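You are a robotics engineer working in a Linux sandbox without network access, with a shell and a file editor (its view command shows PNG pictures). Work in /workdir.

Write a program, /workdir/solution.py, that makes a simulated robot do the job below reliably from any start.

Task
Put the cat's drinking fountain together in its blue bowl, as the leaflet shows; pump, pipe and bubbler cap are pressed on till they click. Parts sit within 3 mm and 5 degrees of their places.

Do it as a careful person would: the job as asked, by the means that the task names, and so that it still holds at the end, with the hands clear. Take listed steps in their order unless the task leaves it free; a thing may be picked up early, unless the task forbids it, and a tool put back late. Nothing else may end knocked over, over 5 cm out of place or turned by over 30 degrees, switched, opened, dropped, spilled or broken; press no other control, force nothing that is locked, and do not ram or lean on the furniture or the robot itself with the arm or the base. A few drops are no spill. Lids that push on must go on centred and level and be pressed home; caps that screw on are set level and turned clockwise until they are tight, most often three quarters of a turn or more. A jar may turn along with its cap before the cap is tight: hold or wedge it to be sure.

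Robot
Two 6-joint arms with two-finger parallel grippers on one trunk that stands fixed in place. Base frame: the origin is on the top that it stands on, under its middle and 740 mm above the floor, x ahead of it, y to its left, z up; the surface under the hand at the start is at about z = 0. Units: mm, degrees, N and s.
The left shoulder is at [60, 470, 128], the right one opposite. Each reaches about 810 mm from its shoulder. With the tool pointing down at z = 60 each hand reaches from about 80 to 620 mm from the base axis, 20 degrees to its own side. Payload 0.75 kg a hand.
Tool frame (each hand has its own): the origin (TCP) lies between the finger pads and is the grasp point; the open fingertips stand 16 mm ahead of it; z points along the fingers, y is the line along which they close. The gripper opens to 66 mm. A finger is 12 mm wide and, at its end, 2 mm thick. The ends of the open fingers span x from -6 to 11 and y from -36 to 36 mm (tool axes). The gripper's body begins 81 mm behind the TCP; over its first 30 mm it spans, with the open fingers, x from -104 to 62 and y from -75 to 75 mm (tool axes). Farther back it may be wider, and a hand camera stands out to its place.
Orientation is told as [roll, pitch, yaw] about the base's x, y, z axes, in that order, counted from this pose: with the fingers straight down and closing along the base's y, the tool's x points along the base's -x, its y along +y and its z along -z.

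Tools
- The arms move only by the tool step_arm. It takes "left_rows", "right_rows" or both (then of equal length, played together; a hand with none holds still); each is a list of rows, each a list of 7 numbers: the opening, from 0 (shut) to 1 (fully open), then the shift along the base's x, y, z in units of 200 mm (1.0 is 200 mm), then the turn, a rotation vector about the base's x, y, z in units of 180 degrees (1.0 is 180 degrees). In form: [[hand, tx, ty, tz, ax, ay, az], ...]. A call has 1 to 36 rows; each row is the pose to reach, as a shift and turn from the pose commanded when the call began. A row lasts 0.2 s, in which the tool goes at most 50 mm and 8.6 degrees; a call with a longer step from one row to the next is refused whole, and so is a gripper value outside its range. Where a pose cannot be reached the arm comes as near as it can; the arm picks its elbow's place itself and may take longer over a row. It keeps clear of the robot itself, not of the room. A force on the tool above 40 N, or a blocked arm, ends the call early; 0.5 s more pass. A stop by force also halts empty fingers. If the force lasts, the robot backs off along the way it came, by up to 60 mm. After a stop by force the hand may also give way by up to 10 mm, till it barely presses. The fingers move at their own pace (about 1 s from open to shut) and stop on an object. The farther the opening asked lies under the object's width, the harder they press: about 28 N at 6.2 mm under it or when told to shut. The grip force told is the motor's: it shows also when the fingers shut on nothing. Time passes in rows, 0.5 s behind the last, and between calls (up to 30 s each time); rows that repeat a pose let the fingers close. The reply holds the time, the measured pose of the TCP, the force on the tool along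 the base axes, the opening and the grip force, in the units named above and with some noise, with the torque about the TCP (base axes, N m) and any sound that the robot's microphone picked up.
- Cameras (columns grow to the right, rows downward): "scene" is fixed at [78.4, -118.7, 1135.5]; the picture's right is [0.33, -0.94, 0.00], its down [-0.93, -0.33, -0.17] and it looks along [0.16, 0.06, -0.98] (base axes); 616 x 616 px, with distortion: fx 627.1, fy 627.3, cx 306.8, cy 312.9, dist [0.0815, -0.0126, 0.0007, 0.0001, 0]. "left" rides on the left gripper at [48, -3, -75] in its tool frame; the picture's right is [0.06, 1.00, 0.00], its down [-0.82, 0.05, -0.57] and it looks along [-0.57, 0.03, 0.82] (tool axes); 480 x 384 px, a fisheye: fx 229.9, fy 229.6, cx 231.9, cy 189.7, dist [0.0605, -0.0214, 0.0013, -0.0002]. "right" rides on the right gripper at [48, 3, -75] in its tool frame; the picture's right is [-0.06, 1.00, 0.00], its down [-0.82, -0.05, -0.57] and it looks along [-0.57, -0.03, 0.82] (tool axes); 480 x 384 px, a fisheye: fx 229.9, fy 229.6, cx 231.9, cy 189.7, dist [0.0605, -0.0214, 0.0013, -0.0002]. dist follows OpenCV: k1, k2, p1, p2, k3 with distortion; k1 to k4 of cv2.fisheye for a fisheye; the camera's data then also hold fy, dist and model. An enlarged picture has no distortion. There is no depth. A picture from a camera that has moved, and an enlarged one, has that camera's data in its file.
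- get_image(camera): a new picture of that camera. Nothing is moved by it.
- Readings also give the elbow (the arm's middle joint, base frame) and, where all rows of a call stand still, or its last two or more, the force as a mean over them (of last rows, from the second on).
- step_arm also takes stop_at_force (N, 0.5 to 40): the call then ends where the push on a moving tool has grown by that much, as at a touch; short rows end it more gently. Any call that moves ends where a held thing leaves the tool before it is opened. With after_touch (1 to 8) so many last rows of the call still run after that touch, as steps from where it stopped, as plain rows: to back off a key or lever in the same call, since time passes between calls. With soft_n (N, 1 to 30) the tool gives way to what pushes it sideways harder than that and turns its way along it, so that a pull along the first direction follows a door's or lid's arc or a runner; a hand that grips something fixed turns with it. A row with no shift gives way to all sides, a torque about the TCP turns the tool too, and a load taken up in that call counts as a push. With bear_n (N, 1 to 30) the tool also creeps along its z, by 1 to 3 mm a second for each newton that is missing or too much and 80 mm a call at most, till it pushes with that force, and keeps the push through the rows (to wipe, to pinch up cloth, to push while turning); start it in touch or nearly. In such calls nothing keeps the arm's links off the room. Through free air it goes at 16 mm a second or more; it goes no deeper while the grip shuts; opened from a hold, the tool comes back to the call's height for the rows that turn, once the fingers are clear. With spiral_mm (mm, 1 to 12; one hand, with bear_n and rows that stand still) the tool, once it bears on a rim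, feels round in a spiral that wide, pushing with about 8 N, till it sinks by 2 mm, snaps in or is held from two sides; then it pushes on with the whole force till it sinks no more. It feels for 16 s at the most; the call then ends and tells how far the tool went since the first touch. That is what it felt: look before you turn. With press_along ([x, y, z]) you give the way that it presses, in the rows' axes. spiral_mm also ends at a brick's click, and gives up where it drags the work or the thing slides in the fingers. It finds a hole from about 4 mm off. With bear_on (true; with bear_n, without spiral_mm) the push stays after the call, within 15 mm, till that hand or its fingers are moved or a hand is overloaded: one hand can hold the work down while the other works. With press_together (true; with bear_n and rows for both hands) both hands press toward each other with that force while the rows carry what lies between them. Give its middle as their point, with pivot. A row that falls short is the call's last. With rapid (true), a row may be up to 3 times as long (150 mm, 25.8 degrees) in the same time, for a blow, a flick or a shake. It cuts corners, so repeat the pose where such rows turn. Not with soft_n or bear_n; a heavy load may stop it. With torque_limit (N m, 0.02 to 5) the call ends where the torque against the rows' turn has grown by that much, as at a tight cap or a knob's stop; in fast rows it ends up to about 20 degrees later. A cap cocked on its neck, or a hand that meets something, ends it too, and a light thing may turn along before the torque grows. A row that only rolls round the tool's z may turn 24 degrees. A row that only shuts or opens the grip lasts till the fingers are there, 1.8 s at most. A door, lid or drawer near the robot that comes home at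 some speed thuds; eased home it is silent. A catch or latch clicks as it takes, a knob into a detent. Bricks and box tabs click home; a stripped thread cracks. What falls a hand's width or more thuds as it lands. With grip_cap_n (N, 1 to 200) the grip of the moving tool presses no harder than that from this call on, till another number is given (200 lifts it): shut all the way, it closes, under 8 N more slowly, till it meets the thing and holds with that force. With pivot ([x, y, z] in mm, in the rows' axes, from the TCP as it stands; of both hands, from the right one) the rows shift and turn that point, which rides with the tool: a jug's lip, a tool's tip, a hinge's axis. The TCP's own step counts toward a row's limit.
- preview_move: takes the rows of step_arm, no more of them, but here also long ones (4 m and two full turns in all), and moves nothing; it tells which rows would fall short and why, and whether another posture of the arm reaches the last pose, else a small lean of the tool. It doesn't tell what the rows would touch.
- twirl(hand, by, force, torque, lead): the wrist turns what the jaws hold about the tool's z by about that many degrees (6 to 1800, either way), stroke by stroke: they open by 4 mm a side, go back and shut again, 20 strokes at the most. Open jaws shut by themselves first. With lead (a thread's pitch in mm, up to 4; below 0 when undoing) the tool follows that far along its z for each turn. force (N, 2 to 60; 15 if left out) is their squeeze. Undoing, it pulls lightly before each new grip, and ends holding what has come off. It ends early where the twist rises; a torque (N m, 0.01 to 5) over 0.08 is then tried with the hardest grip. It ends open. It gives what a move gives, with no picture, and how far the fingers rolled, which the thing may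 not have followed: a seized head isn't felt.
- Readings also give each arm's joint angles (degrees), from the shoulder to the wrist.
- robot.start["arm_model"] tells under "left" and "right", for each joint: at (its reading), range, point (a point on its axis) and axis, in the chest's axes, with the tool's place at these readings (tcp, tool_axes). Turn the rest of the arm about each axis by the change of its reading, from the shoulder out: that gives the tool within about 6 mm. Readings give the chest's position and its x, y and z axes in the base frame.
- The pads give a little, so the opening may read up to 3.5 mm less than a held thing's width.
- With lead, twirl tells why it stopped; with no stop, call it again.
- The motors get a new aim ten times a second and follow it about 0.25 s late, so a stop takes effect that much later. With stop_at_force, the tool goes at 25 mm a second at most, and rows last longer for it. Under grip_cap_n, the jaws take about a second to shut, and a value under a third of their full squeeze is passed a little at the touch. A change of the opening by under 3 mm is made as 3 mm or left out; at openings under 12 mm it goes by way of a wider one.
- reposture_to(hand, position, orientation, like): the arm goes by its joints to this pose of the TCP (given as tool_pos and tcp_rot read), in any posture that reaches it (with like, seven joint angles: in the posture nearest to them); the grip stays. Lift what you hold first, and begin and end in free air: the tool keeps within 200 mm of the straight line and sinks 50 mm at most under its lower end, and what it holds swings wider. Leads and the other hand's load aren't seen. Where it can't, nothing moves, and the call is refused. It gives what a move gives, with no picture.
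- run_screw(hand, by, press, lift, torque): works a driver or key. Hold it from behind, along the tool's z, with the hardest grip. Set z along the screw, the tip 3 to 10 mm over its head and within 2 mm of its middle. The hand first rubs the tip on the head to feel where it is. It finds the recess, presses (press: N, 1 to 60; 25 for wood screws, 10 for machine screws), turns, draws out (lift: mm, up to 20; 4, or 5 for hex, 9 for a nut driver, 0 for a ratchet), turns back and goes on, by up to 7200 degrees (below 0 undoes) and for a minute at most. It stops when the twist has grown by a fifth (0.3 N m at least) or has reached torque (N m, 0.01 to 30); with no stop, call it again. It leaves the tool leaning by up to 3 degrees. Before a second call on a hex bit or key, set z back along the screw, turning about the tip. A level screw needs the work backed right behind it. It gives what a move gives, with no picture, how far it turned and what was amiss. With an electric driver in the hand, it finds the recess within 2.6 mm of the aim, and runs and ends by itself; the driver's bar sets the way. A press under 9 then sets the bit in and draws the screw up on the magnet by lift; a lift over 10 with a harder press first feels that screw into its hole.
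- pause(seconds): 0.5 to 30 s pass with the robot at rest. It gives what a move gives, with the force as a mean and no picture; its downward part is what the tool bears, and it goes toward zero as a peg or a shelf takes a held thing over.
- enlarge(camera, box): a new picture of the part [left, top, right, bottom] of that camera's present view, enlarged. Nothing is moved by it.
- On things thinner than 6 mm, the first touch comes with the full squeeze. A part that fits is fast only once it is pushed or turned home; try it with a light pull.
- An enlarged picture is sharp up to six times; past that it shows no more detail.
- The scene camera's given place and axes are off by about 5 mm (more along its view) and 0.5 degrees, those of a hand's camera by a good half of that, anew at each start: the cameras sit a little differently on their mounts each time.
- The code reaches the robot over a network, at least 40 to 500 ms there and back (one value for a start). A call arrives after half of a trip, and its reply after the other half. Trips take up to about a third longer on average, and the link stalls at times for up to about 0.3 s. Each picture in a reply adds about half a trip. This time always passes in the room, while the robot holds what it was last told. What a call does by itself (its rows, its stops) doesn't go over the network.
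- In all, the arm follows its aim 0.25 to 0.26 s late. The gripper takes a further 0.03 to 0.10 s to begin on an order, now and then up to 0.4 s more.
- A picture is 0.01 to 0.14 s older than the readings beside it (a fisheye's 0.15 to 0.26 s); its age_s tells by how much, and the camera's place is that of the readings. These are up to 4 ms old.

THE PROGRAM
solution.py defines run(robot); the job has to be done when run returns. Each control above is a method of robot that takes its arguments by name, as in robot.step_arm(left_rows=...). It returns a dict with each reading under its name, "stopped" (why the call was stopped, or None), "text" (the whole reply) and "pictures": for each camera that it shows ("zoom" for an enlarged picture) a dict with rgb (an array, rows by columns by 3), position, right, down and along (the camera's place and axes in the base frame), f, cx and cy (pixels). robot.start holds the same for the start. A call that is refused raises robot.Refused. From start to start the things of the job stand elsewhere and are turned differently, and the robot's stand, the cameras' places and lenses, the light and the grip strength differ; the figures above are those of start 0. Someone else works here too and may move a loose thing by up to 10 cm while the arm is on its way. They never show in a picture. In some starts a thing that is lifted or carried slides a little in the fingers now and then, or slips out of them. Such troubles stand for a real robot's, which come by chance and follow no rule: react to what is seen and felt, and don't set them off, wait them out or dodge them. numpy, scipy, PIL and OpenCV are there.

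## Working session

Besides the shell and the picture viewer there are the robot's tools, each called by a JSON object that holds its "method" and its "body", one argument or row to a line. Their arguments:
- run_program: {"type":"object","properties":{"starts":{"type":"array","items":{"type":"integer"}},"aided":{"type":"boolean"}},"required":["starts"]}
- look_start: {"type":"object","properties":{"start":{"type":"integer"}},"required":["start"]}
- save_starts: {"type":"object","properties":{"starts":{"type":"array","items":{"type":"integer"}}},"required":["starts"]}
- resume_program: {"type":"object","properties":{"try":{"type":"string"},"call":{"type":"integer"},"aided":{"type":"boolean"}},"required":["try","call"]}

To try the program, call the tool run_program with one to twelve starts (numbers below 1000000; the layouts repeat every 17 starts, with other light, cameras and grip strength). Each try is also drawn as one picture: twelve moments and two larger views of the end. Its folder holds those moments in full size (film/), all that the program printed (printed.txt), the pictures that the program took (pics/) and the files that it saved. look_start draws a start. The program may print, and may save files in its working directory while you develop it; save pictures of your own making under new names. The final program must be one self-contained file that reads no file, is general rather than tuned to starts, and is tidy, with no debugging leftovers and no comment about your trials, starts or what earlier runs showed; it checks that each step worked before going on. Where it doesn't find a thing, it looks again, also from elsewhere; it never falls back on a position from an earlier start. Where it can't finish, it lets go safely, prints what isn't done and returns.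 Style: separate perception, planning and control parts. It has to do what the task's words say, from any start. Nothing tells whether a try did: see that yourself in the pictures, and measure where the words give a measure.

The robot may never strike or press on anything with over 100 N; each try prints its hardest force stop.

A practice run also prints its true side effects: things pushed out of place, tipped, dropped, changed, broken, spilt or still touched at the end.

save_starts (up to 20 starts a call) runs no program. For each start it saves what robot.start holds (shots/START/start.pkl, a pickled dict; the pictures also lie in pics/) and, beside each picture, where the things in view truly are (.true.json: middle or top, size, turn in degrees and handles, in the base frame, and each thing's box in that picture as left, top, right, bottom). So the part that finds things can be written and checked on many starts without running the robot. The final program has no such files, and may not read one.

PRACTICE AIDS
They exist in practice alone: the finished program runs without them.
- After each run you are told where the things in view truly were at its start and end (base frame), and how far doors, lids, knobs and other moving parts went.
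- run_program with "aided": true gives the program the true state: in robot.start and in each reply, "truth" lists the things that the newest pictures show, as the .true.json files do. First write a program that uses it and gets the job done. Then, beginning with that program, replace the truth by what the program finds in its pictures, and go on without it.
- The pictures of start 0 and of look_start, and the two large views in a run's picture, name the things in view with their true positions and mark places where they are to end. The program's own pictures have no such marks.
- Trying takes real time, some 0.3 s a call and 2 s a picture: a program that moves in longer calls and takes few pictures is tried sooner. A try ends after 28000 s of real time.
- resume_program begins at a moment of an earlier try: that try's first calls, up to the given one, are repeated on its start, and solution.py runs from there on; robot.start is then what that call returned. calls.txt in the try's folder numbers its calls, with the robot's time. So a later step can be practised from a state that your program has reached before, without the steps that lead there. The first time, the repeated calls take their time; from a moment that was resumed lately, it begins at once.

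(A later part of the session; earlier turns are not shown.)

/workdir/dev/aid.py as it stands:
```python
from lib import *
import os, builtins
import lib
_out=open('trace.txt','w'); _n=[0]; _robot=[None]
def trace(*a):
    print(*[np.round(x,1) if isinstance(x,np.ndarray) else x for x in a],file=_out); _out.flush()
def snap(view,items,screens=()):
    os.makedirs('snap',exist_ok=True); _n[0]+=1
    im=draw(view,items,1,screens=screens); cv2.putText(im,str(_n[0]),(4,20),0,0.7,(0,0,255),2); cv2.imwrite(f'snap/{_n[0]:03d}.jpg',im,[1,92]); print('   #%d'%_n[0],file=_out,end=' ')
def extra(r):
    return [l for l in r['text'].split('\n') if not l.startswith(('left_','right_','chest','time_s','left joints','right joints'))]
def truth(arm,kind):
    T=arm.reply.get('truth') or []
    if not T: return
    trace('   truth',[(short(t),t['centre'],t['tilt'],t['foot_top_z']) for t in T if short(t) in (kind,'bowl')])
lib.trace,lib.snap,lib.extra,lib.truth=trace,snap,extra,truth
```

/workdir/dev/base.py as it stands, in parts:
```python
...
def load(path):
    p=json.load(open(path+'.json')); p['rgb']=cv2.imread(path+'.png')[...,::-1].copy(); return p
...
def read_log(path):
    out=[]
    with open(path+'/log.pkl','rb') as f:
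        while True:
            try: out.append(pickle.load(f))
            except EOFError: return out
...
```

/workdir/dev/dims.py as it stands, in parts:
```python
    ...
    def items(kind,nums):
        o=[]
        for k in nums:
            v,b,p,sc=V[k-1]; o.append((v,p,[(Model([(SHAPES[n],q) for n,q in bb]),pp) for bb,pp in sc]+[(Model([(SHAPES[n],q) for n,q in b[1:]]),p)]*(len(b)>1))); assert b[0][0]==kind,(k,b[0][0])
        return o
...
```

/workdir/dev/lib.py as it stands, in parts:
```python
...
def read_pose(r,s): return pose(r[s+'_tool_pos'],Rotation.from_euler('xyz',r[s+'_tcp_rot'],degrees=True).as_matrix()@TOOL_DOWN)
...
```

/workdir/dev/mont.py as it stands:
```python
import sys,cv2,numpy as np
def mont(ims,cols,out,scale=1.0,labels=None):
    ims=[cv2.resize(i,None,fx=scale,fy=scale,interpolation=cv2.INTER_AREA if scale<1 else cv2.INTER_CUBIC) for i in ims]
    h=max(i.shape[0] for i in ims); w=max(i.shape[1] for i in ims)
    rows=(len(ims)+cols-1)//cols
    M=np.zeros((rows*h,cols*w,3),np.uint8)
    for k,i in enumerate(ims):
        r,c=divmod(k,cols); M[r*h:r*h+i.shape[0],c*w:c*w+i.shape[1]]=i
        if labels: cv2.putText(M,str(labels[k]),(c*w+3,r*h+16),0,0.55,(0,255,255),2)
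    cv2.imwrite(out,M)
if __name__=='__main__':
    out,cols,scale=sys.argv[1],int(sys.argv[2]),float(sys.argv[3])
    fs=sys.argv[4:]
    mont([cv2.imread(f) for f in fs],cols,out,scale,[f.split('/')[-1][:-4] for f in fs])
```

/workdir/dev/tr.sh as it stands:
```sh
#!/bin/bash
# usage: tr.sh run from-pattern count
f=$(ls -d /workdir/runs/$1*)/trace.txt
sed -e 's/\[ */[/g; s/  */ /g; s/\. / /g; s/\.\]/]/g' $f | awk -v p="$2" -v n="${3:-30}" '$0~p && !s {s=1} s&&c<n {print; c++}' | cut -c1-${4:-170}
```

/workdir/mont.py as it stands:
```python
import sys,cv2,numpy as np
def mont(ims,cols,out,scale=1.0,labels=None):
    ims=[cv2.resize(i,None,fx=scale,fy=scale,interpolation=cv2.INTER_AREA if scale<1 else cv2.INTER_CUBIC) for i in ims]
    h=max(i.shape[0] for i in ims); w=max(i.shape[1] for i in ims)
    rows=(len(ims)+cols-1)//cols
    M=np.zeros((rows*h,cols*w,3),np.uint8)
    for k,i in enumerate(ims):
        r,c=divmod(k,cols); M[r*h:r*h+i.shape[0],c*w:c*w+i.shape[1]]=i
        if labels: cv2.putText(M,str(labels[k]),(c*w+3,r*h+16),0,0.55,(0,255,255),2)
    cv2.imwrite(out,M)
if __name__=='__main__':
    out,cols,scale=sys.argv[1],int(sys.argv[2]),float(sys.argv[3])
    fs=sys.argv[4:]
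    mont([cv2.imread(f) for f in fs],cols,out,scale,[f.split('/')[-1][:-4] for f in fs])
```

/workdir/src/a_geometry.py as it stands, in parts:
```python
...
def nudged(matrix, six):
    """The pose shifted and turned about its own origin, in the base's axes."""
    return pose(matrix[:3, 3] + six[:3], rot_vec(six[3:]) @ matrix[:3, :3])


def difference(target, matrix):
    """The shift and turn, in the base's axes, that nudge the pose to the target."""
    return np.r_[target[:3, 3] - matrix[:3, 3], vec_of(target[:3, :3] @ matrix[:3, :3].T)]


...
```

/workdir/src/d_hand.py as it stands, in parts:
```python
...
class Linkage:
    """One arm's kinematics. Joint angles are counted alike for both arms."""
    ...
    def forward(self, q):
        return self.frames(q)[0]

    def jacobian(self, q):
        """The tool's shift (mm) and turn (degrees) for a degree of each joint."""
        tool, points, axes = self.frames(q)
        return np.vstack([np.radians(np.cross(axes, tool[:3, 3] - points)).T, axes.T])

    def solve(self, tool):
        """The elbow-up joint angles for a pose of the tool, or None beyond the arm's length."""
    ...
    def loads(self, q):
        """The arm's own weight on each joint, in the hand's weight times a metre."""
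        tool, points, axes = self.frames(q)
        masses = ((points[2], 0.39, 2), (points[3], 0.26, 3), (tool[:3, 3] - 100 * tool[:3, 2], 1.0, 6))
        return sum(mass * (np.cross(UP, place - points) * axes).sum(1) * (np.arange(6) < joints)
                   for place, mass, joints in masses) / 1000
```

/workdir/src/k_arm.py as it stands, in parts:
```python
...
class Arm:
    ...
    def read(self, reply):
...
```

```bash
cd /workdir; cat dev/base.py | head -50; cat > dev/build.sh <<'EOF'
#!/bin/bash
cd /workdir
cat src/[a-z]_*.py | grep -v '# dev$' > solution.py
python -m pyflakes solution.py 2>/dev/null; python -c "import ast;ast.parse(open('solution.py').read())"; wc solution.py; awk 'length>120' solution.py | wc -l
EOF
chmod +x dev/build.sh; cd dev; python - <<'EOF'
from lib import *
L=pickle.load(open('/workdir/runs/012_start41/log.pkl','rb')) if 0 else None
import base,inspect
EOF
```

```text
import numpy as np, cv2, pickle, json
from scipy.spatial.transform import Rotation as Rot
R0=np.diag([-1.,1.,-1.])
class Cam:
    def __init__(s,p):
        s.pos=np.array(p['position'],float)
        R=np.array([p['right'],p['down'],p['along']],float).T
        u,_,v=np.linalg.svd(R); s.R=u@v
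        s.fx=p['f']; s.fy=p.get('fy',p['f']); s.cx=p['cx']; s.cy=p['cy']
        s.model=p.get('model','pinhole'); s.dist=np.array(p.get('dist',[0]*5),float)
        s.rgb=p.get('rgb')
    def proj_c(s,P):
        x,y,z=P[...,0],P[...,1],P[...,2]
        if s.model=='fisheye':
            r=np.hypot(x,y)+1e-9; th=np.arctan2(r,z); t2=th*th; k=s.dist
            d=th*(1+t2*(k[0]+t2*(k[1]+t2*(k[2]+t2*k[3]))))/r
            a,b=x*d,y*d
        else:
            a,b=x/z,y/z
            if s.model=='radial':
                k1,k2,p1,p2,k3=s.dist; r2=a*a+b*b; f=1+r2*(k1+r2*(k2+r2*k3))
                a,b=a*f+2*p1*a*b+p2*(r2+2*a*a), b*f+p1*(r2+2*b*b)+2*p2*a*b
        return np.stack([s.fx*a+s.cx,s.fy*b+s.cy],-1)
    def proj(s,P): return s.proj_c((np.asarray(P,float)-s.pos)@s.R)
def load(path):
    p=json.load(open(path+'.json')); p['rgb']=cv2.imread(path+'.png')[...,::-1].copy(); return p
def pose_of(r,side):
    return np.array(r[side+'_tool_pos'],float), Rot.from_euler('xyz',r[side+'_tcp_rot'],degrees=True).as_matrix()@R0
def rows_to(d,rv,g=1.0,step=40,hold=0):
    d=np.array(d,float); rv=np.array(rv,float)
    n=int(max(1,np.ceil(np.linalg.norm(d)/step),np.ceil(np.linalg.norm(rv)/8)))
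    rows=[[g,*(d*(i+1)/n/200),*(rv*(i+1)/n/180)] for i in range(n)]
    return rows+[rows[-1]]*hold
def move(robot,last,side,p,R,g=1.0,**k):
    p0,Ra=pose_of(last,side)
    rv=Rot.from_matrix(R@Ra.T).as_rotvec(degrees=True)
    return robot.step_arm(**{side+'_rows':rows_to(np.array(p)-p0,rv,g)},**k)
def orient(heading,tilt=0,spin=0):
    # tool down, camera on the side opposite to heading; tilt leans the fingers toward the heading
    return Rot.from_euler('z',heading,degrees=True).as_matrix()@Rot.from_euler('y',-tilt,degrees=True).as_matrix()@Rot.from_euler('z',spin,degrees=True).as_matrix()@R0

def rz(a): c,s=np.cos(np.radians(a)),np.sin(np.radians(a)); return np.array([[c,-s,0],[s,c,0],[0,0,1.]])
def ry(a): c,s=np.cos(np.radians(a)),np.sin(np.radians(a)); return np.array([[c,0,s],[0,1.,0],[-s,0,c]])
L1,L2,L3,BEND=305.9,300.0,199.7,11.24
SH={'left':np.array([60,470,128.]),'right':np.array([60,-470,128.])}
def canon(r,side):
    q=np.delete(np.array(r[side+'_joint angles']),2)
    return q*([-1,1,1,-1,1,-1] if side=='left' else 1)
def fk(side,q,full=False):
    A=rz(q[0]); e=SH[side]+A@ry(q[1]+BEND)@[0,0,L1]; B=A@ry(q[1]+q[2]); w=e+B[:,2]*L2
```

```bash
cd /workdir; sed -n 50,200p dev/base.py; cd dev; python - <<'EOF'
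from lib import *
L=read_log('/workdir/runs/012_start41/log.pkl')
print(type(L),len(L)); print(type(L[1]), [type(x) for x in L[1]])
for i,e in enumerate(L):
    try:
        if 'bear_n' in e[1] and e[1]['bear_n']>5 or e[2].get('heard'): print(i,{k:v for k,v in e[1].items() if 'rows' not in k},e[2].get('heard'),e[2]['time_s'])
    except Exception as x: pass
EOF
```

```text
    A=rz(q[0]); e=SH[side]+A@ry(q[1]+BEND)@[0,0,L1]; B=A@ry(q[1]+q[2]); w=e+B[:,2]*L2
    C=B@rz(q[3]); D=C@ry(q[4]); E=D@rz(q[5]); p=w+E[:,2]*L3
    if full: return p,E,np.array([SH[side],SH[side],e,w,w,w]),np.array([[0,0,1.],A[:,1],A[:,1],B[:,2],C[:,1],D[:,2]])
    return p,E
def ik(side,p,R,near=None):
    w=p-R[:,2]*L3-SH[side]; d=np.linalg.norm(w)
    if d>L1+L2-0.5 or d<20: return None
    q0=np.degrees(np.arctan2(w[1],w[0])); t=np.degrees(np.arctan2(np.hypot(w[0],w[1]),w[2]))
    a=np.degrees(np.arccos((L1*L1+d*d-L2*L2)/(2*L1*d))); b=np.degrees(np.arccos((L2*L2+d*d-L1*L1)/(2*L2*d)))
    q1=t-a-BEND; q2=t+b-q1; M=(rz(q0)@ry(t+b)).T@R
    q4=np.degrees(np.arccos(np.clip(M[2,2],-1,1))); q3=np.degrees(np.arctan2(M[1,2],M[0,2])); q5=np.degrees(np.arctan2(M[2,1],-M[2,0]))
    return np.array([q0,q1,q2,q3,q4,q5])
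def jac(side,q):
    p,E,o,a=fk(side,q,True)
    return np.vstack([np.cross(a,p-o).T/1000,a.T])
class Log:
    def __init__(s,robot): s.robot=robot; s.start=robot.start; s.Refused=robot.Refused; s.f=open('log.pkl','wb'); pickle.dump(('start',{},robot.start),s.f)
    def __getattr__(s,n):
        def call(**k):
            r=getattr(s.robot,n)(**k); pickle.dump((n,k,dict(r)),s.f); s.f.flush(); return r
        return call
def read_log(path):
    out=[]
    with open(path+'/log.pkl','rb') as f:
        while True:
            try: out.append(pickle.load(f))
            except EOFError: return out
def plots(sets,cols,out,w=300,h=240):
    from mont import mont
    ims=[]
    for name,x,y in sets:
        im=np.full((h,w,3),255,np.uint8); x=np.asarray(x,float); y=np.asarray(y,float)
        X=lambda v:(20+(v-x.min())/(np.ptp(x)+1e-9)*(w-30)); Y=lambda v:(h-20-(v-y.min())/(np.ptp(y)+1e-9)*(h-45))
        cv2.line(im,(0,int(Y(0))),(w,int(Y(0))),(200,200,200)); cv2.line(im,(int(X(0)),0),(int(X(0)),h),(200,200,200))
        for a,b in zip(x,y): cv2.circle(im,(int(X(a)),int(Y(b))),2,(180,0,0),-1)
        cv2.putText(im,f'{name} y {y.min():.2f}..{y.max():.2f}',(2,12),0,0.42,(0,0,0)); cv2.putText(im,f'x {x.min():.2f}..{x.max():.2f}',(2,h-4),0,0.42,(0,0,0))
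        cv2.rectangle(im,(0,0),(w-1,h-1),(0,0,0)); ims.append(im)
    mont(ims,cols,out)
def grav(side,q):
    # lever sums: horizontal moments about each joint of unit masses at elbow, wrist, tool
    p,E,o,a=fk(side,q,True); g=np.array([0,0,-1.])
    pts=[(o[2],2),(o[3],3),(p,6),(p+E[:,0]*100,6)]
    return np.array([[np.dot(a[j],np.cross(P-o[j],g))/1000*(j<n) for P,n in pts] for j in range(6)])Traceback (most recent call last):
  File "<stdin>", line 2, in <module>
  File "/workdir/dev/base.py", line 73, in read_log
    with open(path+'/log.pkl','rb') as f:
         ~~~~^^^^^^^^^^^^^^^^^^^^^^
NotADirectoryError: [Errno 20] Not a directory: '/workdir/runs/012_start41/log.pkl/log.pkl'
```

```bash
cd /workdir/dev; python - <<'EOF'
from lib import *
for run in ('012_start41','012_start42','012_start37'):
  L=read_log('/workdir/runs/'+run); print(run)
  for i,e in enumerate(L):
    if 'bear_n' in e[1] and e[1]['bear_n']>5 or e[2].get('heard'):
        s='left' if 'left_rows' in e[1] else 'right'
        print(i,s,{k:v for k,v in e[1].items() if 'rows' not in k and 'along' not in k},e[2].get('heard'),e[2]['time_s'],e[2][s+'_ft_force'],e[2][s+'_tool_pos'],e[2][s+'_tcp_rot'])
print(L[60][2]['text'][-600:])
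for e in L:
    if 'bear_n' in e[1]: print([l for l in e[2]['text'].split('\n') if not l.startswith(('left_','right_','chest','time_s'))]); break
EOF
```

```text
012_start41
52 left {'bear_n': 16} None 77.8 [-2.7, 6.2, 18.2] [306.6, 63.5, 43.6] [2.2, 5.3, -56.0]
53 left {'bear_n': 24} None 79.6 [-5.6, 8.0, 25.4] [306.5, 64.2, 42.5] [2.2, 5.1, -56.0]
54 left {'bear_n': 30} None 81.4 [-7.8, 13.2, 31.6] [305.4, 65.4, 39.9] [2.2, 5.3, -56.0]
55 left {'bear_n': 30} None 83.2 [-8.1, 12.6, 29.7] [305.4, 65.4, 39.8] [2.2, 5.3, -56.0]
56 left {'bear_n': 2} snap 85.5 [-3.6, 7.0, 5.4] [305.7, 65.1, 36.9] [2.1, 5.8, -55.9]
105 left {'bear_n': 16} None 147.9 [-0.2, 5.1, 17.1] [311.3, 76.9, 105.1] [0.6, 61.4, 27.7]
106 left {'bear_n': 24} snap 149.7 [-1.4, 6.5, 22.2] [311.0, 77.0, 103.6] [-1.1, 62.0, 25.9]
387 right {'bear_n': 16} snap, pop 531.9 [-0.3, -0.1, 14.7] [304.8, 88.2, 148.0] [-7.1, -30.0, 65.4]
012_start42
43 left {'bear_n': 16} None 69.7 [-4.3, 7.2, 17.3] [335.9, -49.1, 42.5] [-0.7, -12.1, -59.3]
44 left {'bear_n': 24} snap 71.6 [-6.5, 11.6, 25.4] [335.6, -48.9, 41.3] [-0.7, -12.4, -59.4]
101 left {'bear_n': 16} None 154.3 [-3.2, 3.5, 12.2] [323.2, -51.8, 114.6] [0.9, 62.7, 178.9]
102 left {'bear_n': 24} None 156.3 [-6.1, 8.9, 21.6] [323.9, -52.9, 113.4] [3.1, 64.3, -178.9]
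103 left {'bear_n': 30} None 158.2 [-4.0, 10.7, 24.2] [328.5, -52.3, 99.3] [4.0, 64.7, -177.7]
104 left {'bear_n': 30} None 160.2 [-8.2, 17.3, 30.5] [329.5, -52.3, 97.8] [5.3, 65.2, -176.4]
138 right {'bear_n': 16} snap 212.4 [0.9, -0.5, 17.2] [343.5, -40.7, 131.1] [-0.2, -1.5, 61.3]
369 right {'bear_n': 16} None 572.3 [-2.8, -3.6, 17.6] [342.9, -43.6, 144.4] [0.9, -1.1, 59.8]
370 right {'bear_n': 24} snap 574.3 [-2.7, -5.3, 25.7] [343.4, -43.0, 141.8] [0.8, -2.0, 59.8]
012_start37
51 left {'bear_n': 16} None 77.4 [-4.4, 5.6, 18.0] [311.1, 60.5, 43.9] [-2.6, 3.1, -55.9]
52 left {'bear_n': 24} snap 79.4 [-6.2, 9.9, 24.3] [310.9, 61.0, 42.8] [-2.7, 2.9, -55.8]
100 left {'bear_n': 16} snap 149.1 [1.7, -0.1, 14.8] [328.2, 72.0, 128.6] [2.4, 75.0, 32.9]
336 right {'bear_n': 16} snap 516.4 [-1.7, -5.0, 16.8] [304.5, 74.6, 150.2] [-2.6, -17.9, 76.4]
0.07]
left_finger_gap: 66.0
left_gripper_force: 0.0
left_joint angles: [29.9, 19.6, 0.0, 100.3, 3.7, 61.6, 4.6]
left_elbow: [196.0, 392.1, 390.9]
right_tool_pos: [308.5, -447.8, 282.6]
right_tcp_rot: [-1.8, -13.6, 11.3]
right_ft_force: [0.2, 0.5, 0.9]
right_wrist_torque: [0.03, 0.01, -0.04]
right_finger_gap: 66.0
right_gripper_force: 0.1
right_joint angles: [5.4, -28.8, 0.0, 107.9, -0.4, 87.3, -5.8]
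right_elbow: [-32.0, -479.0, 420.3]
left joints allow a turn about the tool's z of: [180.0, -170.0]
chest position: [0.1, 0.2, 128.0]
chest axes: [[1.0, 0.0, 0.0], [0.0, 1.0, 0.0], [0.0, 0.0, 1.0]]
["left joints allow a turn about the tool's z of: [170.0, -170.0]"]
```

{"method": "resume_program", "body": {
  "try": "012_start41",
  "call": 51
}}

```text
start 41: the program ran to its end; ended at 104 s after 16 calls; force stops 0; side effects: fountain pump is still touched; picture: runs/013_start41/film.png
truly, at the start (base frame, mm): fountain bowl middle [305.0, 80.0, 40.0], turned -90.0 degrees; foam sleeve middle [147.0, 22.0, 13.0], turned -97.0 degrees; filter tray middle [347.0, 346.0, 12.0], turned -73.0 degrees; filter pod middle [380.0, -52.0, 9.0], turned -129.0 degrees; filter pod middle [183.0, -110.0, 9.0], turned 112.0 degrees; filter pod middle [485.0, -156.0, 9.0], turned 60.0 degrees; drinking dish middle [199.0, -285.0, 10.0], turned 29.0 degrees; seal ring middle [68.0, 269.0, 5.0], turned -150.0 degrees; spill cup middle [415.0, -294.0, 10.0], turned -27.0 degrees; water pump middle [580.0, 401.0, 24.0], turned -16.0 degrees; riser pipe middle [440.0, 99.0, 11.0], turned 93.0 degrees; bubbler cap middle [614.0, -168.0, 12.0], turned 116.0 degrees; leaflet middle [613.0, 112.0, 133.0], turned -84.0 degrees
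truly, at the end (base frame, mm): fountain bowl middle [305.0, 80.0, 40.0], turned -90.0 degrees; foam sleeve middle [147.0, 22.0, 13.0], turned -97.0 degrees; filter tray middle [347.0, 346.0, 12.0], turned -73.0 degrees; filter pod middle [380.0, -52.0, 9.0], turned -129.0 degrees; filter pod middle [183.0, -110.0, 9.0], turned 112.0 degrees; filter pod middle [485.0, -156.0, 9.0], turned 60.0 degrees; drinking dish middle [199.0, -285.0, 10.0], turned 29.0 degrees; seal ring middle [68.0, 269.0, 5.0], turned -150.0 degrees; spill cup middle [415.0, -294.0, 10.0], turned -27.0 degrees; water pump middle [305.0, 80.0, 32.0], turned -147.0 degrees; riser pipe middle [440.0, 99.0, 11.0], turned 93.0 degrees; bubbler cap middle [614.0, -168.0, 12.0], turned 116.0 degrees; leaflet middle [613.0, 112.0, 133.0], turned -84.0 degrees
rest [0. 0. 0.] [-0.   0.1  0.1] F [-5.9  0.3  3.1] [ 0.   -0.04  0.01]  
soft bear16 [-2.1 -0.6 -4.8] [-0.2  0.2  0.1] F [-4.   0.4 11.9] [0.   0.41 0.02]  
soft bear24 [-3.2 -0.4 -5.8] [-0.4 -0.8  0.1] F [-5.  -0.3 24.2] [-0.14  0.66  0.01] snap 
soft bear2 [-3.4 -0.2 -5.2] [-0.3 -2.3  0.1] F [5.8 1.5 3.9] [-0.3   0.35 -0.04]  
down6 [-3.5 -0.1 -5.1] [-0.3 -2.7  0.1] F [ 1.7  0.1 10.1] [-0.27  0.39 -0.01]  
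down6 [-3.5 -0.1 -5.1] [-0.3 -3.   0.1] F [-0.9 -0.1 15.3] [-0.31  0.48  0.02]  
down6 [-3.5 -0.2 -5.1] [-0.2 -3.5  0.1] F [-3.1 -0.5 20.3] [-0.26  0.58 -0.01]  
in3 [-3.5 -0.2 -5. ] [-0.2 -3.9  0.1] F [-0.2  0.3 19.4] [-0.28  0.48  0.  ]  
in3 [-3.6 -0.4 -4.8] [-0.3 -4.8  0. ] F [ 4.9 -0.5 16.2] [-0.19  0.37 -0.03]  
in3 [-4.  -0.6 -4.4] [-0.2 -5.5  0. ] F [ 9.1 -0.3 13.5] [-0.14  0.31  0.03]  
out3 [-3.9 -0.5 -4.5] [-0.3 -5.4  0. ] F [-1.   0.5 14.3] [-0.1  -0.14  0.03]  
out3 [-3.9 -0.4 -4.7] [-0.3 -4.7  0. ] F [-5.2  0.2 15.4] [-0.24 -0.05  0.04]  
out3 [-3.7 -0.3 -4.9] [-0.2 -4.1  0. ] F [-9.7  0.  18. ] [-0.21 -0.02  0.04]  
up6 [-3.6 -0.4 -4.9] [-0.2 -3.8  0.1] F [-5.4  0.1 10. ] [-0.31 -0.19  0.04]  
up6 [-3.6 -0.3 -4.9] [-0.2 -3.4  0.1] F [-4.7 -1.   3.9] [-0.13 -0.23  0.05]  
up6 [-3.6 -0.3 -4.9] [-0.2 -3.2  0.1] F [-2.5  0.3 -2.8] [-0.17 -0.41  0.02]
```

```bash
cd /workdir/dev; cat > t19.py <<'EOF'
from lib import *
def getq(r,s,link):
    tool=read_pose(r,s); q=np.delete(r[s+'_joint angles'],2)*link.sense; J=link.jacobian(q)
    return q+np.linalg.solve(J.T@J+0.02*np.eye(6),J.T@difference(tool,link.forward(q)))
def tau(r,s,link,q):
    J=link.jacobian(q).copy(); J[:3]=np.degrees(J[:3])/1000
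    return J.T@np.r_[r[s+'_ft_force'],r[s+'_wrist_torque']]
for run in sys.argv[1:]:
  L=read_log('/workdir/runs/'+run); S=L[0][2]
  if 'arm_model' not in S: S0=read_log('/workdir/runs/012_start41')[0][2]
  else: S0=S
  for s in SIDES:
    link=Linkage(S0['arm_model'][s],np.array(S0['chest position'])); X=[];Y=[]; prev=S
    for n,k,r in L[1:]:
        if n!='step_arm': continue
        if s+'_rows' in k and 'bear_n' not in k and not r['stopped']:
            d=np.array(k[s+'_rows'][-1][1:])*[200,200,200,180,180,180]
            if 0<np.linalg.norm(d[:3])<12:
                q0,q1=getq(prev,s,link),getq(r,s,link)
                aim=link.forward(q0-Arm.SAG*link.loads(q0)); a0=link.solve(aim); a1=link.solve(nudged(aim,d))
                X.append(a1-a0-(q1-q0)); Y.append(tau(r,s,link,q1)-tau(prev,s,link,q0))
        prev=r
    if not X: continue
    X,Y=np.array(X),np.array(Y)
    print(run,s,len(X),'deg/Nm',(X*X).sum(0)/(X*Y).sum(0),'corr',[round(np.corrcoef(X[:,j],Y[:,j])[0,1],2) for j in range(6)])
EOF
python t19.py 013_start41 012_start41 012_start37 012_start39 012_start42 012_start43
```

```text
013_start41 left 12 deg/Nm [ 0.54 -0.29 -0.34 -0.91 -0.73 -5.35] corr [np.float64(0.11), np.float64(-0.93), np.float64(-0.81), np.float64(-0.31), np.float64(-0.78), np.float64(-0.32)]
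012_start41 left 43 deg/Nm [ -0.94  -3.46  -0.36  -3.89   5.23 -22.04] corr [np.float64(-0.24), np.float64(-0.26), np.float64(-0.68), np.float64(-0.32), np.float64(0.06), np.float64(-0.34)]
012_start41 right 43 deg/Nm [ -1.   -13.92  -0.38   4.9   -6.23 -12.38] corr [np.float64(-0.17), np.float64(-0.02), np.float64(-0.52), np.float64(0.31), np.float64(-0.04), np.float64(-0.65)]
012_start37 left 45 deg/Nm [-1.75 -1.91 -0.45 -2.82  9.35 -7.51] corr [np.float64(-0.05), np.float64(-0.47), np.float64(-0.57), np.float64(-0.34), np.float64(0.03), np.float64(-0.75)]
012_start37 right 44 deg/Nm [  5.67 106.67  -0.64  37.15   4.66  -7.32] corr [np.float64(0.05), np.float64(0.03), np.float64(-0.44), np.float64(0.05), np.float64(0.07), np.float64(-0.77)]
012_start39 left 45 deg/Nm [  5.11  -2.43  -0.36  -4.92   0.94 -11.84] corr [np.float64(0.05), np.float64(-0.24), np.float64(-0.71), np.float64(-0.25), np.float64(0.27), np.float64(-0.65)]
012_start39 right 33 deg/Nm [ 43.18 -19.55  -0.32  -9.66  -3.66 -10.71] corr [np.float64(0.0), np.float64(0.01), np.float64(-0.62), np.float64(-0.13), np.float64(-0.07), np.float64(-0.65)]
012_start42 left 48 deg/Nm [ 1.72 -1.83 -0.88 -9.83 -0.68 -6.7 ] corr [np.float64(0.15), np.float64(-0.36), np.float64(-0.24), np.float64(-0.14), np.float64(-0.42), np.float64(-0.86)]
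012_start42 right 50 deg/Nm [ 5.72  3.11 -0.37 18.8  -2.12 -7.47] corr [np.float64(0.03), np.float64(0.23), np.float64(-0.56), np.float64(0.07), np.float64(-0.12), np.float64(-0.8)]
012_start43 left 56 deg/Nm [-1.17 -1.86 -0.4   4.33 -5.48 -8.24] corr [np.float64(-0.13), np.float64(-0.44), np.float64(-0.63), np.float64(0.27), np.float64(-0.05), np.float64(-0.82)]
012_start43 right 35 deg/Nm [  1.66  -1.71  -0.35 -59.64  -1.49 -10.23] corr [np.float64(0.1), np.float64(-0.3), np.float64(-0.55), np.float64(-0.02), np.float64(-0.19), np.float64(-0.64)]
```

```bash
cd /workdir; for r in 012_start36 012_start37 012_start39 012_start41 012_start42 012_start43 011_start38 011_start34; do echo "--- $r"; sed -e 's/\[ */[/g; s/  */ /g; s/\. / /g; s/\.\]/]/g' runs/$r/trace.txt | awk '/=====/{p=($2=="ring")} p' | grep -E '=====|gap|load|aligned|entered|home|inspect|MISHAP|!!' | cut -c1-130 | head -${N:-22}; done
```

```text
--- 012_start36
===== ring right 24 3.7 357.0
gap 30.9 0.2
 #140 load ring 0.05 0.05 639 [0.8 0.5 0.6 -0.8 -0 -0 ] 30.9
MISHAP ('the ring left the fingers', array([366.4 , -75.91, 76.8 ]))
===== ring right 24 3.7 380.2
gap 30.9 0.2
 #146 load ring 0.05 0.04 628 [-0.3 -0.5 -0.7 -0.4 0.1 -0 ] 30.9
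MISHAP ('the ring left the fingers', array([368.33, -74.95, 76.64]))
===== ring right 24 3.7 399.1
gap 30.9 0.6
 #152 load ring 0.03 0.06 633 [0.6 -0.1 0.1 -0.4 0.8 -0 ] 30.9
MISHAP ('the ring left the fingers', array([363.57, -77.59, 72.21]))
===== ring right 24 3.7 419.6
gap 30.9 0.8
 #158 load ring 0.05 0.05 602 [0.1 0.6 0.6 -0.8 0.7 -0 ] 30.9
MISHAP ('the ring left the fingers', array([365.8 , -76.47, 76.95]))
===== ring right 24 3.7 437.1
gap 30.9 0.1
 #164 load ring 0.05 0.06 620 [-0.6 1.2 1 -2 -0.4 0 ] 30.9
MISHAP ('the ring left the fingers', array([362.35, -79.45, 74.13]))
===== ring right 24 3.7 455.5
gap 30.9 0.0
--- 012_start37
===== ring left -6 0.8 384.8
gap 29.6 1.8
 #138 load ring 0.30 0.32 685 [0.4 -0.4 -1.8 -0 -3.3 0 ] 29.4
 #139 load ring 0.50 0.51 268 [0.4 0.5 -1.5 -1.1 -0.1 0 ] 29.4
 #141 load ring 0.54 0.55 237 [0 0.3 -0.5 -0.7 -0.8 0 ] 29.4
aligned [0.2 -0.4 0.4 0.7 0 -3.5]
entered [0.4 -0.1 -0 0.1 -0.6 -1.4] [0.0, -0.1, 1.1] 29.4
home [0.3 -0.4 -22.2 0.1 -0.9 1 ] [1.6, -0.8, 1.9] 30.4
 #144 inspect ['0.61', '0.24', '0.29'] 128 [-0.3 -0.2 -0.2 0.1 -0.1 -0 ]
--- 012_start39
===== ring left 12 0.9 461.4
gap 29.5 3.2
 #158 load ring 0.25 0.24 660 [1.4 -0.6 -1.2 -1.6 -0.9 0 ] 29.5
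MISHAP ('the ring left the fingers', array([304.22, 162.83, 73.9 ]))
===== ring left 12 0.9 489.7
gap 30.9 1.5
 #162 load ring 0.35 0.35 675 [1.1 -0.8 -1.8 -1 -0.9 0 ] 30.9
 #163 load ring 0.58 0.59 243 [0.1 -0.3 -0.2 -1.1 -0.5 0 ] 30.9
 #165 load ring 0.58 0.58 218 [-0.1 0.1 -0 -0 0.1 -0 ] 30.9
aligned [0.4 -0.3 1.3 0.1 0.1 0.3]
entered [-0.1 0.1 -0.6 -1 -0.3 1.2] [-1.6, 1.8, 0.4] 31.0
home [-0 0.1 -21.5 -0.2 -0.1 0.1] [5.3, -8.8, -0.2] 31.6
 #168 inspect ['0.58', '0.24', '0.25'] 130 [0.3 0.4 -1.2 -0 0.1 0 ]
--- 012_start41
===== ring left 0 0.6 353.6
gap 29.6 3.7
 #145 load ring 0.25 0.27 667 [0.8 -0.2 -1 -1.5 0.3 0 ] 29.6
MISHAP ('the ring left the fingers', array([61.22, 268.33, 72.8 ]))
===== ring left 0 0.6 377.9
gap 29.6 2.8
 #149 load ring 0.26 0.28 662 [-0.3 -0.2 -0.6 -1.3 -0.6 0 ] 29.6
MISHAP ('the ring left the fingers', array([61.18, 269.2 , 73.17]))
===== ring left 0 0.6 398.3
gap 30.9 1.0
 #153 load ring 0.42 0.43 693 [0.3 -1 -1.9 -1.5 0.2 -0 ] 30.9
 #154 load ring 0.59 0.59 264 [-0.1 0.3 0.1 -0.1 0.1 -0 ] 30.9
 #156 load ring 0.59 0.59 227 [-0.1 -0.2 0.2 -0.1 0.1 0 ] 30.9
aligned [0.4 -0.4 0.7 -0.7 -0.4 0.7]
entered [0.1 -0.3 0.1 -1.7 -0.9 -0.6] [-0.1, -0.1, 1.7] 31.5
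home [-0.2 -0.1 -25.5 0.1 0.2 -0.2] [4.6, -7.3, 5.2] 31.8
 #159 inspect ['0.31', '0.43', '0.68'] 192 [0.5 -1.9 28.1 -14.7 -8.3 0.7]
MISHAP ('the ring is not home', None)
===== ring left 0 0.6 432.2
gap 31.6 4.3
 #162 load ring 0.53 0.53 672 [0.3 0 0.4 0.7 0.5 -0 ] 31.6
 #163 load ring 0.61 0.61 261 [-0 -0.1 -0.4 -0.4 -0.2 0 ] 31.6
--- 012_start42
===== ring left 18 2.1 457.3
gap 31.3 0.0
 #145 load ring 0.39 0.40 630 [0.3 -0 -0.8 -1 -0.2 0 ] 30.6
 #146 load ring 0.61 0.62 222 [0.1 -0.2 -0.4 -0.5 -0.4 0 ] 30.6
 #148 load ring 0.65 0.65 198 [0.1 -0.3 -0.4 -0.3 0 -0 ] 30.6
aligned [0.7 -1.1 -0.2 0.1 -0.7 0.5]
entered [0.7 0.6 -0.6 -0.7 -0.9 1.6] [-1.6, 5.0, -0.2] 30.9
home [-0 0.9 -21 -0.1 -0.5 1.1] [4.7, -9.8, 0.3] 30.9
 #151 inspect ['0.59', '0.23', '0.28'] 132 [-0.4 -0.1 -0.5 0 -0 -0 ]
--- 012_start43
===== ring left 6 0.6 363.2
gap 31.2 0.7
 #139 load ring 0.51 0.51 673 [0.3 0.2 0.5 0.2 -0.3 0 ] 31.2
 #140 load ring 0.63 0.63 251 [0.2 -0.3 -0.7 -0.4 -0.2 0 ] 31.2
 #142 load ring 0.62 0.62 224 [0.1 -0.2 -0.2 -0.2 0.1 0 ] 31.2
aligned [0 0.2 0.3 -0.4 -0.8 1.3]
entered [0.3 -0.5 1.1 -1.7 -1.6 2.6] [-3.2, 4.6, -0.5] 30.2
home [-0 -0.5 -20.9 -0 -0.6 0.8] [4.8, -7.2, 0.4] 30.2
 #145 inspect ['0.64', '0.23', '0.24'] 131 [0.4 0.4 -0.9 -0.2 -0.2 0 ]
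--- 011_start38
===== ring left 6 0.7 436.1
gap 30.2 1.4
 #176 load ring 0.39 0.39 654 [0.2 0.2 -0.5 -0.6 -0.3 0 ] 30.2
 #177 load ring 0.64 0.64 244 [0.1 -0.3 -0.5 -0.4 -0.3 -0 ] 30.2
 #179 load ring 0.63 0.63 218 [0 -0.1 -0.2 -0.2 0.1 -0 ] 30.2
aligned [0.3 -0.3 0.5 -0.2 -0.5 -1.2]
entered [1.2 -0.3 -0.1 -1.4 -1.3 -0.7] [-2.2, 3.4, 2.7]
 !! left stopped in row 4 (left hand): the held thing left the tool; the commanded pose is now the measured one None 27.5
MISHAP ('the ring left the fingers', array([303.31, 28.61, 125.06]))
--- 011_start34
===== ring left 12 1.1 387.1
gap 29.6 2.8
 #151 load ring 0.25 0.25 641 [1.4 -0.4 0.1 -1.1 -0.7 -0 ] 29.6
 #152 load ring 0.41 0.47 233 [1 -0.8 -0.3 -0.3 0.3 -0 ] 29.6
 #154 load ring 0.52 0.54 205 [0.2 -0.7 -0.4 -0.3 -0.3 0 ] 29.6
aligned [0.2 0.4 -1.2 -0.3 -0.3 0.9]
entered [-0.4 0.7 -4.6 -1.1 -0.4 1.5] [-1.4, 1.5, 2.3]
 #156 load ring 0.51 0.54 205 [0.3 -0.3 -0.4 -0.4 -0.3 0 ] 29.6
aligned [-0.1 -0.4 1.3 -0.5 -0.3 -0.4]
entered [-0.9 1.6 -4.9 -0.6 -0.4 -0.7] [-3.5, 5.0, 2.4]
 #158 load ring 0.63 0.66 215 [-0.3 0.3 0.4 1.6 0.5 -0 ] 31.6
aligned [-0.2 -0.1 -1.1 -1.7 -0.9 -0.8]
entered [0 -0 -1.4 -0.3 -0.3 -1 ] [4.4, -7.6, 0.7]
home [0.1 -0.1 -3.6 0.3 0 -0.5] [1.6, -3.5, 2.2]
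 #161 inspect ['0.62', '0.23', '0.28'] 129 [0.2 0.2 -1 -0.2 0.2 0 ]
```

```bash
cd /workdir; for k in sleeve; do for r in runs/012_*; do awk -v k=$k '/=====/{p=($2==k)} p' $r/trace.txt | grep -E '^gap' | tr '\n' ';'; done; done; echo; cd dev; python - <<'EOF'
from lib import *
for run in ('012_start41','012_start42','012_start39'):
  L=read_log('/workdir/runs/'+run); print(run); prev={}
  for i,e in enumerate(L):
    if e[0]!='step_arm': continue
    s='left' if 'left_rows' in e[1] else 'right'; g=e[1][s+'_rows'][-1][0]*66
    if abs(g-30.8)<.1 and abs(prev.get(s,(0,0))[0]-g)>1: print(i,s,prev[s],'->',round(g,1),e[2][s+'_finger_gap'],e[2][s+'_gripper_force'],'next',[(x[2].get(s+'_finger_gap'),x[2].get(s+'_gripper_force')) for x in L[i+1:i+3]])
    prev[s]=(round(g,1),e[2][s+'_finger_gap'])
EOF
cd ..; dev/tr.sh 012_start40 '===== tray' 28
```

```text
gap 57.1 0.7;gap 56.7 0.7;gap 57.2 0.0;gap 57.1 0.8;gap 57.1 0.9;gap 57.1 1.0;gap 55.3 1.3;gap 56.8 1.1;gap 56.8 0.4;
012_start41
252 left (48.0, 47.9) -> 30.8 29.6 3.7 next [(29.6, 3.2), (None, None)]
269 left (48.0, 47.9) -> 30.8 29.6 2.8 next [(29.6, 2.6), (None, None)]
287 left (48.0, 47.6) -> 30.8 30.9 1.0 next [(30.9, 1.0), (None, None)]
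312 left (48.0, 47.8) -> 30.8 31.6 4.3 next [(31.6, 4.7), (None, None)]
012_start42
299 left (48.0, 47.9) -> 30.8 31.3 0.0 next [(30.6, 0.7), (None, None)]
012_start39
284 left (48.0, 48.0) -> 30.8 29.5 3.2 next [(29.5, 2.3), (None, None)]
298 left (48.0, 47.5) -> 30.8 30.9 1.5 next [(30.9, 1.4), (None, None)]
===== tray left 6 0.1 170.4
travel left 2 [-0.2 -0.9 0.6 0.2 0.1 0.1]
 #97 fit tray 0.62 1313 [0.4 2 -0.2 -0.2 0.1 -0.1] [232.2 461.6 -0.3]
at 14 [-0.1 -0 -0.2 -0.2 0.2 -0.9]
 #98 fit tray 0.60 1168 [0.3 -0.4 0.1 -0.1 0.1 -0 ] [232.2 461.1 -0 ]
at 0 [0.1 0.2 0 -0.3 -2.4 0.4]
gap 29.0 29.3
 #99 load tray 0.24 0.28 1106 [2.6 0.9 -0.8 -0.6 -1.5 -0.9] 29.0
travel right 2 [-1.7 1.1 2.1 0.2 -0.5 0.2]
travel left 2 [-1.7 0.3 -1.3 0.3 -0.1 0.2]
 #100 load tray 0.23 0.22 1080 [1.6 -0.4 -0.5 1.6 1.7 -3.1] 29.0
 #101 fit bowl 0.61 756 [1.2 2.2 2.3 -0.1 0.2 -0 ] [346.2 61.5 2.4]
 #102 fit tray 0.14 1123 [-1.6 1.8 1.7 -0.3 -0 0.2] [345.1 60.2 165.1]
 #103 load tray 0.21 0.23 1085 [-0.2 1.4 0.4 1.5 0 -2.1] 29.0
 #104 fit bowl 0.60 669 [-0.1 -0.3 0.4 -0.2 0.1 0 ] [345.5 59.3 0.5]
 #105 fit tray 0.15 1172 [-2.4 3.4 2.3 -0.2 0.1 -0.2] [343.7 62.5 141.9]
aligned [0.2 -0.4 -0.3 -0.8 -0.8 -0.6]
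 truth [('bowl', [344.0, 56.0, 40.0], 0, [0.0, 80.0]), ('tray', [346.0, 55.0, 148.0], 20, [100.0, 197.0])]
entered [-0.2 0.1 -11.8 -0.8 -0.8 1 ] [-4.9, 7.4, 10.2] 29.0
 #106 load tray 0.22 0.24 1072 [-0.7 -1.3 0.4 -0.6 -1.6 -2.1] 29.0
 #107 fit bowl 0.60 670 [0.1 -0.4 0.4 -0.1 0.1 0 ] [345.8 59 0.6]
 #108 fit tray 0.16 1173 [-1.4 2.3 1.1 -0.1 -0.8 1.7] [345.5 59.7 141.6]
aligned [-0.4 0.4 -0.3 -0.5 -0.4 1.7]
 truth [('bowl', [344.0, 56.0, 40.0], 0, [0.0, 80.0]), ('tray', [347.0, 54.0, 149.0], 19, [102.0, 195.0])]
entered [0.3 -0.1 -11.6 -0.9 -0.8 1.3] [-3.2, 5.1, 9.1] 29.0
 #109 load tray 0.22 0.24 1067 [-1.2 -0.8 1 -0.3 -1 -2.5] 29.0
 #110 fit bowl 0.61 666 [0 -0.4 0.3 -0.1 0.1 0 ] [346 58.8 0.5]
 #111 fit tray 0.16 1172 [-1.3 1.9 1.1 -0 -0.7 1.9] [344.7 60.7 140.3]
```

```bash
cd /workdir; cat runs/01[012]_*/trace.txt | grep ' load ' | awk '{s=($4>$5)?$4:$5; print $3, s}' | sort | awk '{a[$1]=a[$1]" "$2} END{for(k in a){n=split(a[k],v," "); printf "%s n=%d: ",k,n; for(i=1;i<=12;i++) printf "%s ",v[i]; print "... q25",v[int(n/4)],"med",v[int(n/2)],"max",v[n]}}'; grep -h MISHAP runs/01[012]_*/trace.txt | sed 's/array.*//' | sort | uniq -c | sort -rn
```

```text
pipe n=34: 0.60 0.62 0.63 0.67 0.68 0.68 0.68 0.70 0.70 0.70 0.72 0.73 ... q25 0.70 med 0.75 max 0.81
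dish n=28: 0.69 0.72 0.72 0.73 0.73 0.73 0.74 0.74 0.75 0.76 0.76 0.77 ... q25 0.74 med 0.77 max 0.86
cap n=18: 0.75 0.76 0.79 0.79 0.79 0.81 0.82 0.82 0.83 0.84 0.84 0.85 ... q25 0.79 med 0.83 max 0.91
pod n=84: 0.15 0.36 0.46 0.48 0.58 0.65 0.66 0.69 0.70 0.70 0.70 0.70 ... q25 0.72 med 0.75 max 0.87
pump n=36: 0.57 0.58 0.59 0.61 0.61 0.64 0.64 0.64 0.65 0.65 0.66 0.66 ... q25 0.65 med 0.70 max 0.83
ring n=40: 0.04 0.05 0.05 0.05 0.05 0.05 0.06 0.06 0.25 0.25 0.27 0.28 ... q25 0.25 med 0.51 max 0.66
cup n=23: 0.70 0.71 0.72 0.73 0.73 0.73 0.74 0.74 0.75 0.75 0.76 0.76 ... q25 0.73 med 0.76 max 0.79
tray n=34: 0.23 0.23 0.24 0.24 0.28 0.54 0.55 0.55 0.63 0.63 0.64 0.65 ... q25 0.55 med 0.66 max 0.73
sleeve n=37: 0.17 0.24 0.29 0.38 0.39 0.40 0.43 0.45 0.45 0.45 0.47 0.49 ... q25 0.45 med 0.59 max 0.88
     12 MISHAP ('the ring left the fingers', 
      9 MISHAP ('the bowl is not where it was', 
      2 MISHAP ('the tray left the fingers', 
      2 MISHAP ('the sleeve left the fingers', 
      1 MISHAP ('the tray is not where it was', 
      1 MISHAP ('the ring is not home', None)
      1 MISHAP ('the pump left the fingers', 
      1 MISHAP ('the pipe is not home', None)
      1 MISHAP ('the dish is not where it was', 
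      1 MISHAP ('the cup is not where it was', 
```

```bash
cd /workdir/dev; cat snaps.py; python snaps.py 012_start40 380 98 99 100 102
```

```text
import sys,cv2,glob
from mont import mont
run=glob.glob(f'/workdir/runs/{sys.argv[1]}*')[0]; size=int(sys.argv[2]); ims=[cv2.resize(cv2.imread(f'{run}/snap/{int(n):03d}.jpg'),(size,size),interpolation=cv2.INTER_AREA) for n in sys.argv[3:]]
mont(ims,min(4,len(ims)),'/workdir/tmp/a.png')
```

View /workdir/tmp/a.png

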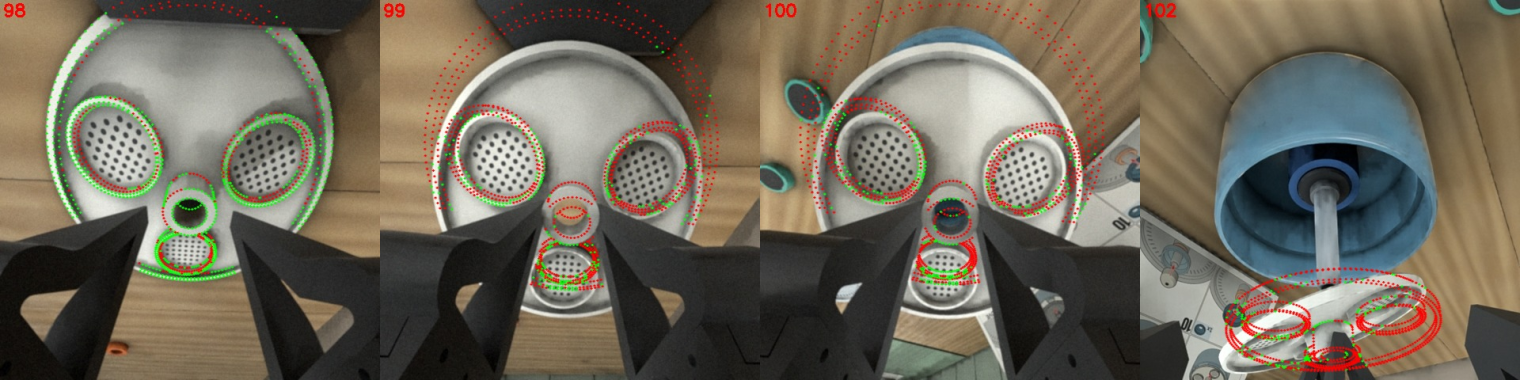

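```bash
cd /workdir; grep -E ' load (pod|sleeve) 0\.[0-4]' runs/01[012]_*/trace.txt | sed -e 's/\[ */[/g; s/  */ /g; s/\. / /g; s/\.\]/]/g' | cut -c1-140
```

```text
runs/011_start34/trace.txt: #79 load sleeve 0.29 0.29 439 [-1.5 -0.9 0.7 -1.4 -0.6 -0 ] 53.4
runs/011_start34/trace.txt: #80 load sleeve 0.44 0.45 213 [1.9 -0.1 0.2 -1.5 0.4 -0 ] 53.4
runs/011_start34/trace.txt: #82 load sleeve 0.45 0.50 209 [-0.1 0.1 0 -0.4 0.5 0 ] 53.4
runs/011_start35/trace.txt: #61 load sleeve 0.22 0.24 413 [-2.1 -1.3 -0.2 -0.3 -1.1 0 ] 46.9
runs/011_start35/trace.txt: #62 load sleeve 0.37 0.40 200 [-2.1 -1.3 -0 0.1 -1.7 0 ] 46.9
runs/011_start35/trace.txt: #64 load sleeve 0.38 0.45 201 [-0.6 -0.5 0.1 -1.7 0.4 0 ] 46.9
runs/011_start36/trace.txt: #69 load sleeve 0.45 0.43 444 [1.7 0.3 -0.3 -0.5 -0.7 0 ] 56.2
runs/011_start36/trace.txt: #119 load pod 0.48 0.48 143 [-0.1 -0.2 -0.4 -0.4 -0 -0 ] 38.2
runs/011_start36/trace.txt: #121 load pod 0.36 0.36 141 [0.1 -0.1 -0.1 -0.2 0 -0 ] 38.2
runs/011_start38/trace.txt: #65 load sleeve 0.39 0.39 455 [0.1 -1 0.2 -0.4 -1 -0 ] 56.3
runs/012_start36/trace.txt: #68 load sleeve 0.47 0.47 447 [0.6 -0.3 -0.7 -2.2 0.2 -0 ] 56.7
runs/012_start36/trace.txt: #120 load pod 0.46 0.46 138 [0.1 0.1 0.1 -0.1 -0 0 ] 38.2
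runs/012_start40/trace.txt: #70 load sleeve 0.09 0.17 453 [1 -0.2 0.7 0.5 2.4 -0 ] 56.9
runs/012_start41/trace.txt: #68 load sleeve 0.38 0.38 457 [-0.5 -0.5 0.4 -0.7 -0.8 0 ] 55.3
runs/012_start41/trace.txt: #128 load pod 0.05 0.15 143 [0.1 -0 -0.1 -0 0.2 -0 ] 38.2
runs/012_start42/trace.txt: #66 load sleeve 0.49 0.49 449 [1.7 -1.2 -1.4 -1.3 -1 0 ] 56.8
runs/012_start43/trace.txt: #72 load sleeve 0.43 0.42 463 [-0.2 -0.2 -0.1 -0.4 -0.5 -0 ] 57.0
runs/012_start43/trace.txt: #119 load pod 0.23 0.79 497 [-0.3 3.2 -1.6 0.2 -0 0 ] 38.4
```

```bash
cd /workdir/dev; python snaps.py 012_start41 380 125 126 128 130; cp ../tmp/a.png ../tmp/b.png;  python snaps.py 011_start36 380 117 119 121 123; python -c "
import cv2,numpy as np
cv2.imwrite('../tmp/a.png',np.vstack([cv2.imread('../tmp/b.png'),cv2.imread('../tmp/a.png')]))"; cd ..; dev/tr.sh 012_start41 '#125' 16
```

```text
 #125 load pod 0.71 0.71 406 [-0.1 -1.2 0.1 -0.1 0.1 0 ] 38.2
travel right 4 [-4.8 -2.5 -7.1 -0.7 1.2 0.2]
 #126 load pod 0.70 0.70 141 [0.1 -0.1 -0.2 -0.1 0.1 -0 ] 38.2
 #127 fit bowl 0.54 571 [-0.1 -0.3 0.6 0 -0.2 -0.1] [300.8 82 0.5]
 #128 load pod 0.05 0.15 143 [0.1 -0 -0.1 -0 0.2 -0 ] 38.2
 #129 fit bowl 0.49 721 [0 0.5 0.9 -0.2 0 0.1] [300.6 82.6 0.9]
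aligned [0.2 -0.3 -0.9 0 -0.3 -0.3]
 truth [('bowl', [305.0, 79.0, 40.0], 0, [0.0, 80.0]), ('pod', [331.0, 121.0, 73.0], 0, [64.0, 81.0]), ('pod', [329.0, 39.0, 62.0], 0, [53.0, 70.0]), ('pod', [260.0, 82.0
entered [-0.1 0.5 -0 0.8 -0 -1 ] [-3.0, -7.6, 1.0] 38.2
home [-0.2 -0.3 0 0.6 0.1 -1.1] [-2.1, -6.5, 5.3] 38.2
travel right 2 [0.1 -1.7 -0.2 -0.2 0.2 -0.4]
 #130 fit bowl 0.59 1322 [0.2 -0.2 -0.6 -0.4 0.1 0.2] [300.8 82.4 -0.6]
 #131 inspect ['0.86', '0.86', '0.86'] 81 [0.1 -0 0.6 -0.1 -0 0 ]
 truth [('bowl', [305.0, 79.0, 40.0], 0, [0.0, 80.0]), ('pod', [331.0, 121.0, 62.0], 0, [53.0, 70.0]), ('pod', [329.0, 40.0, 62.0], 0, [53.0, 70.0]), ('pod', [260.0, 82.0
===== dish right 24 2.8 315.0
travel right 3 [0.7 1.1 -1 -0 0 -0.2]
```

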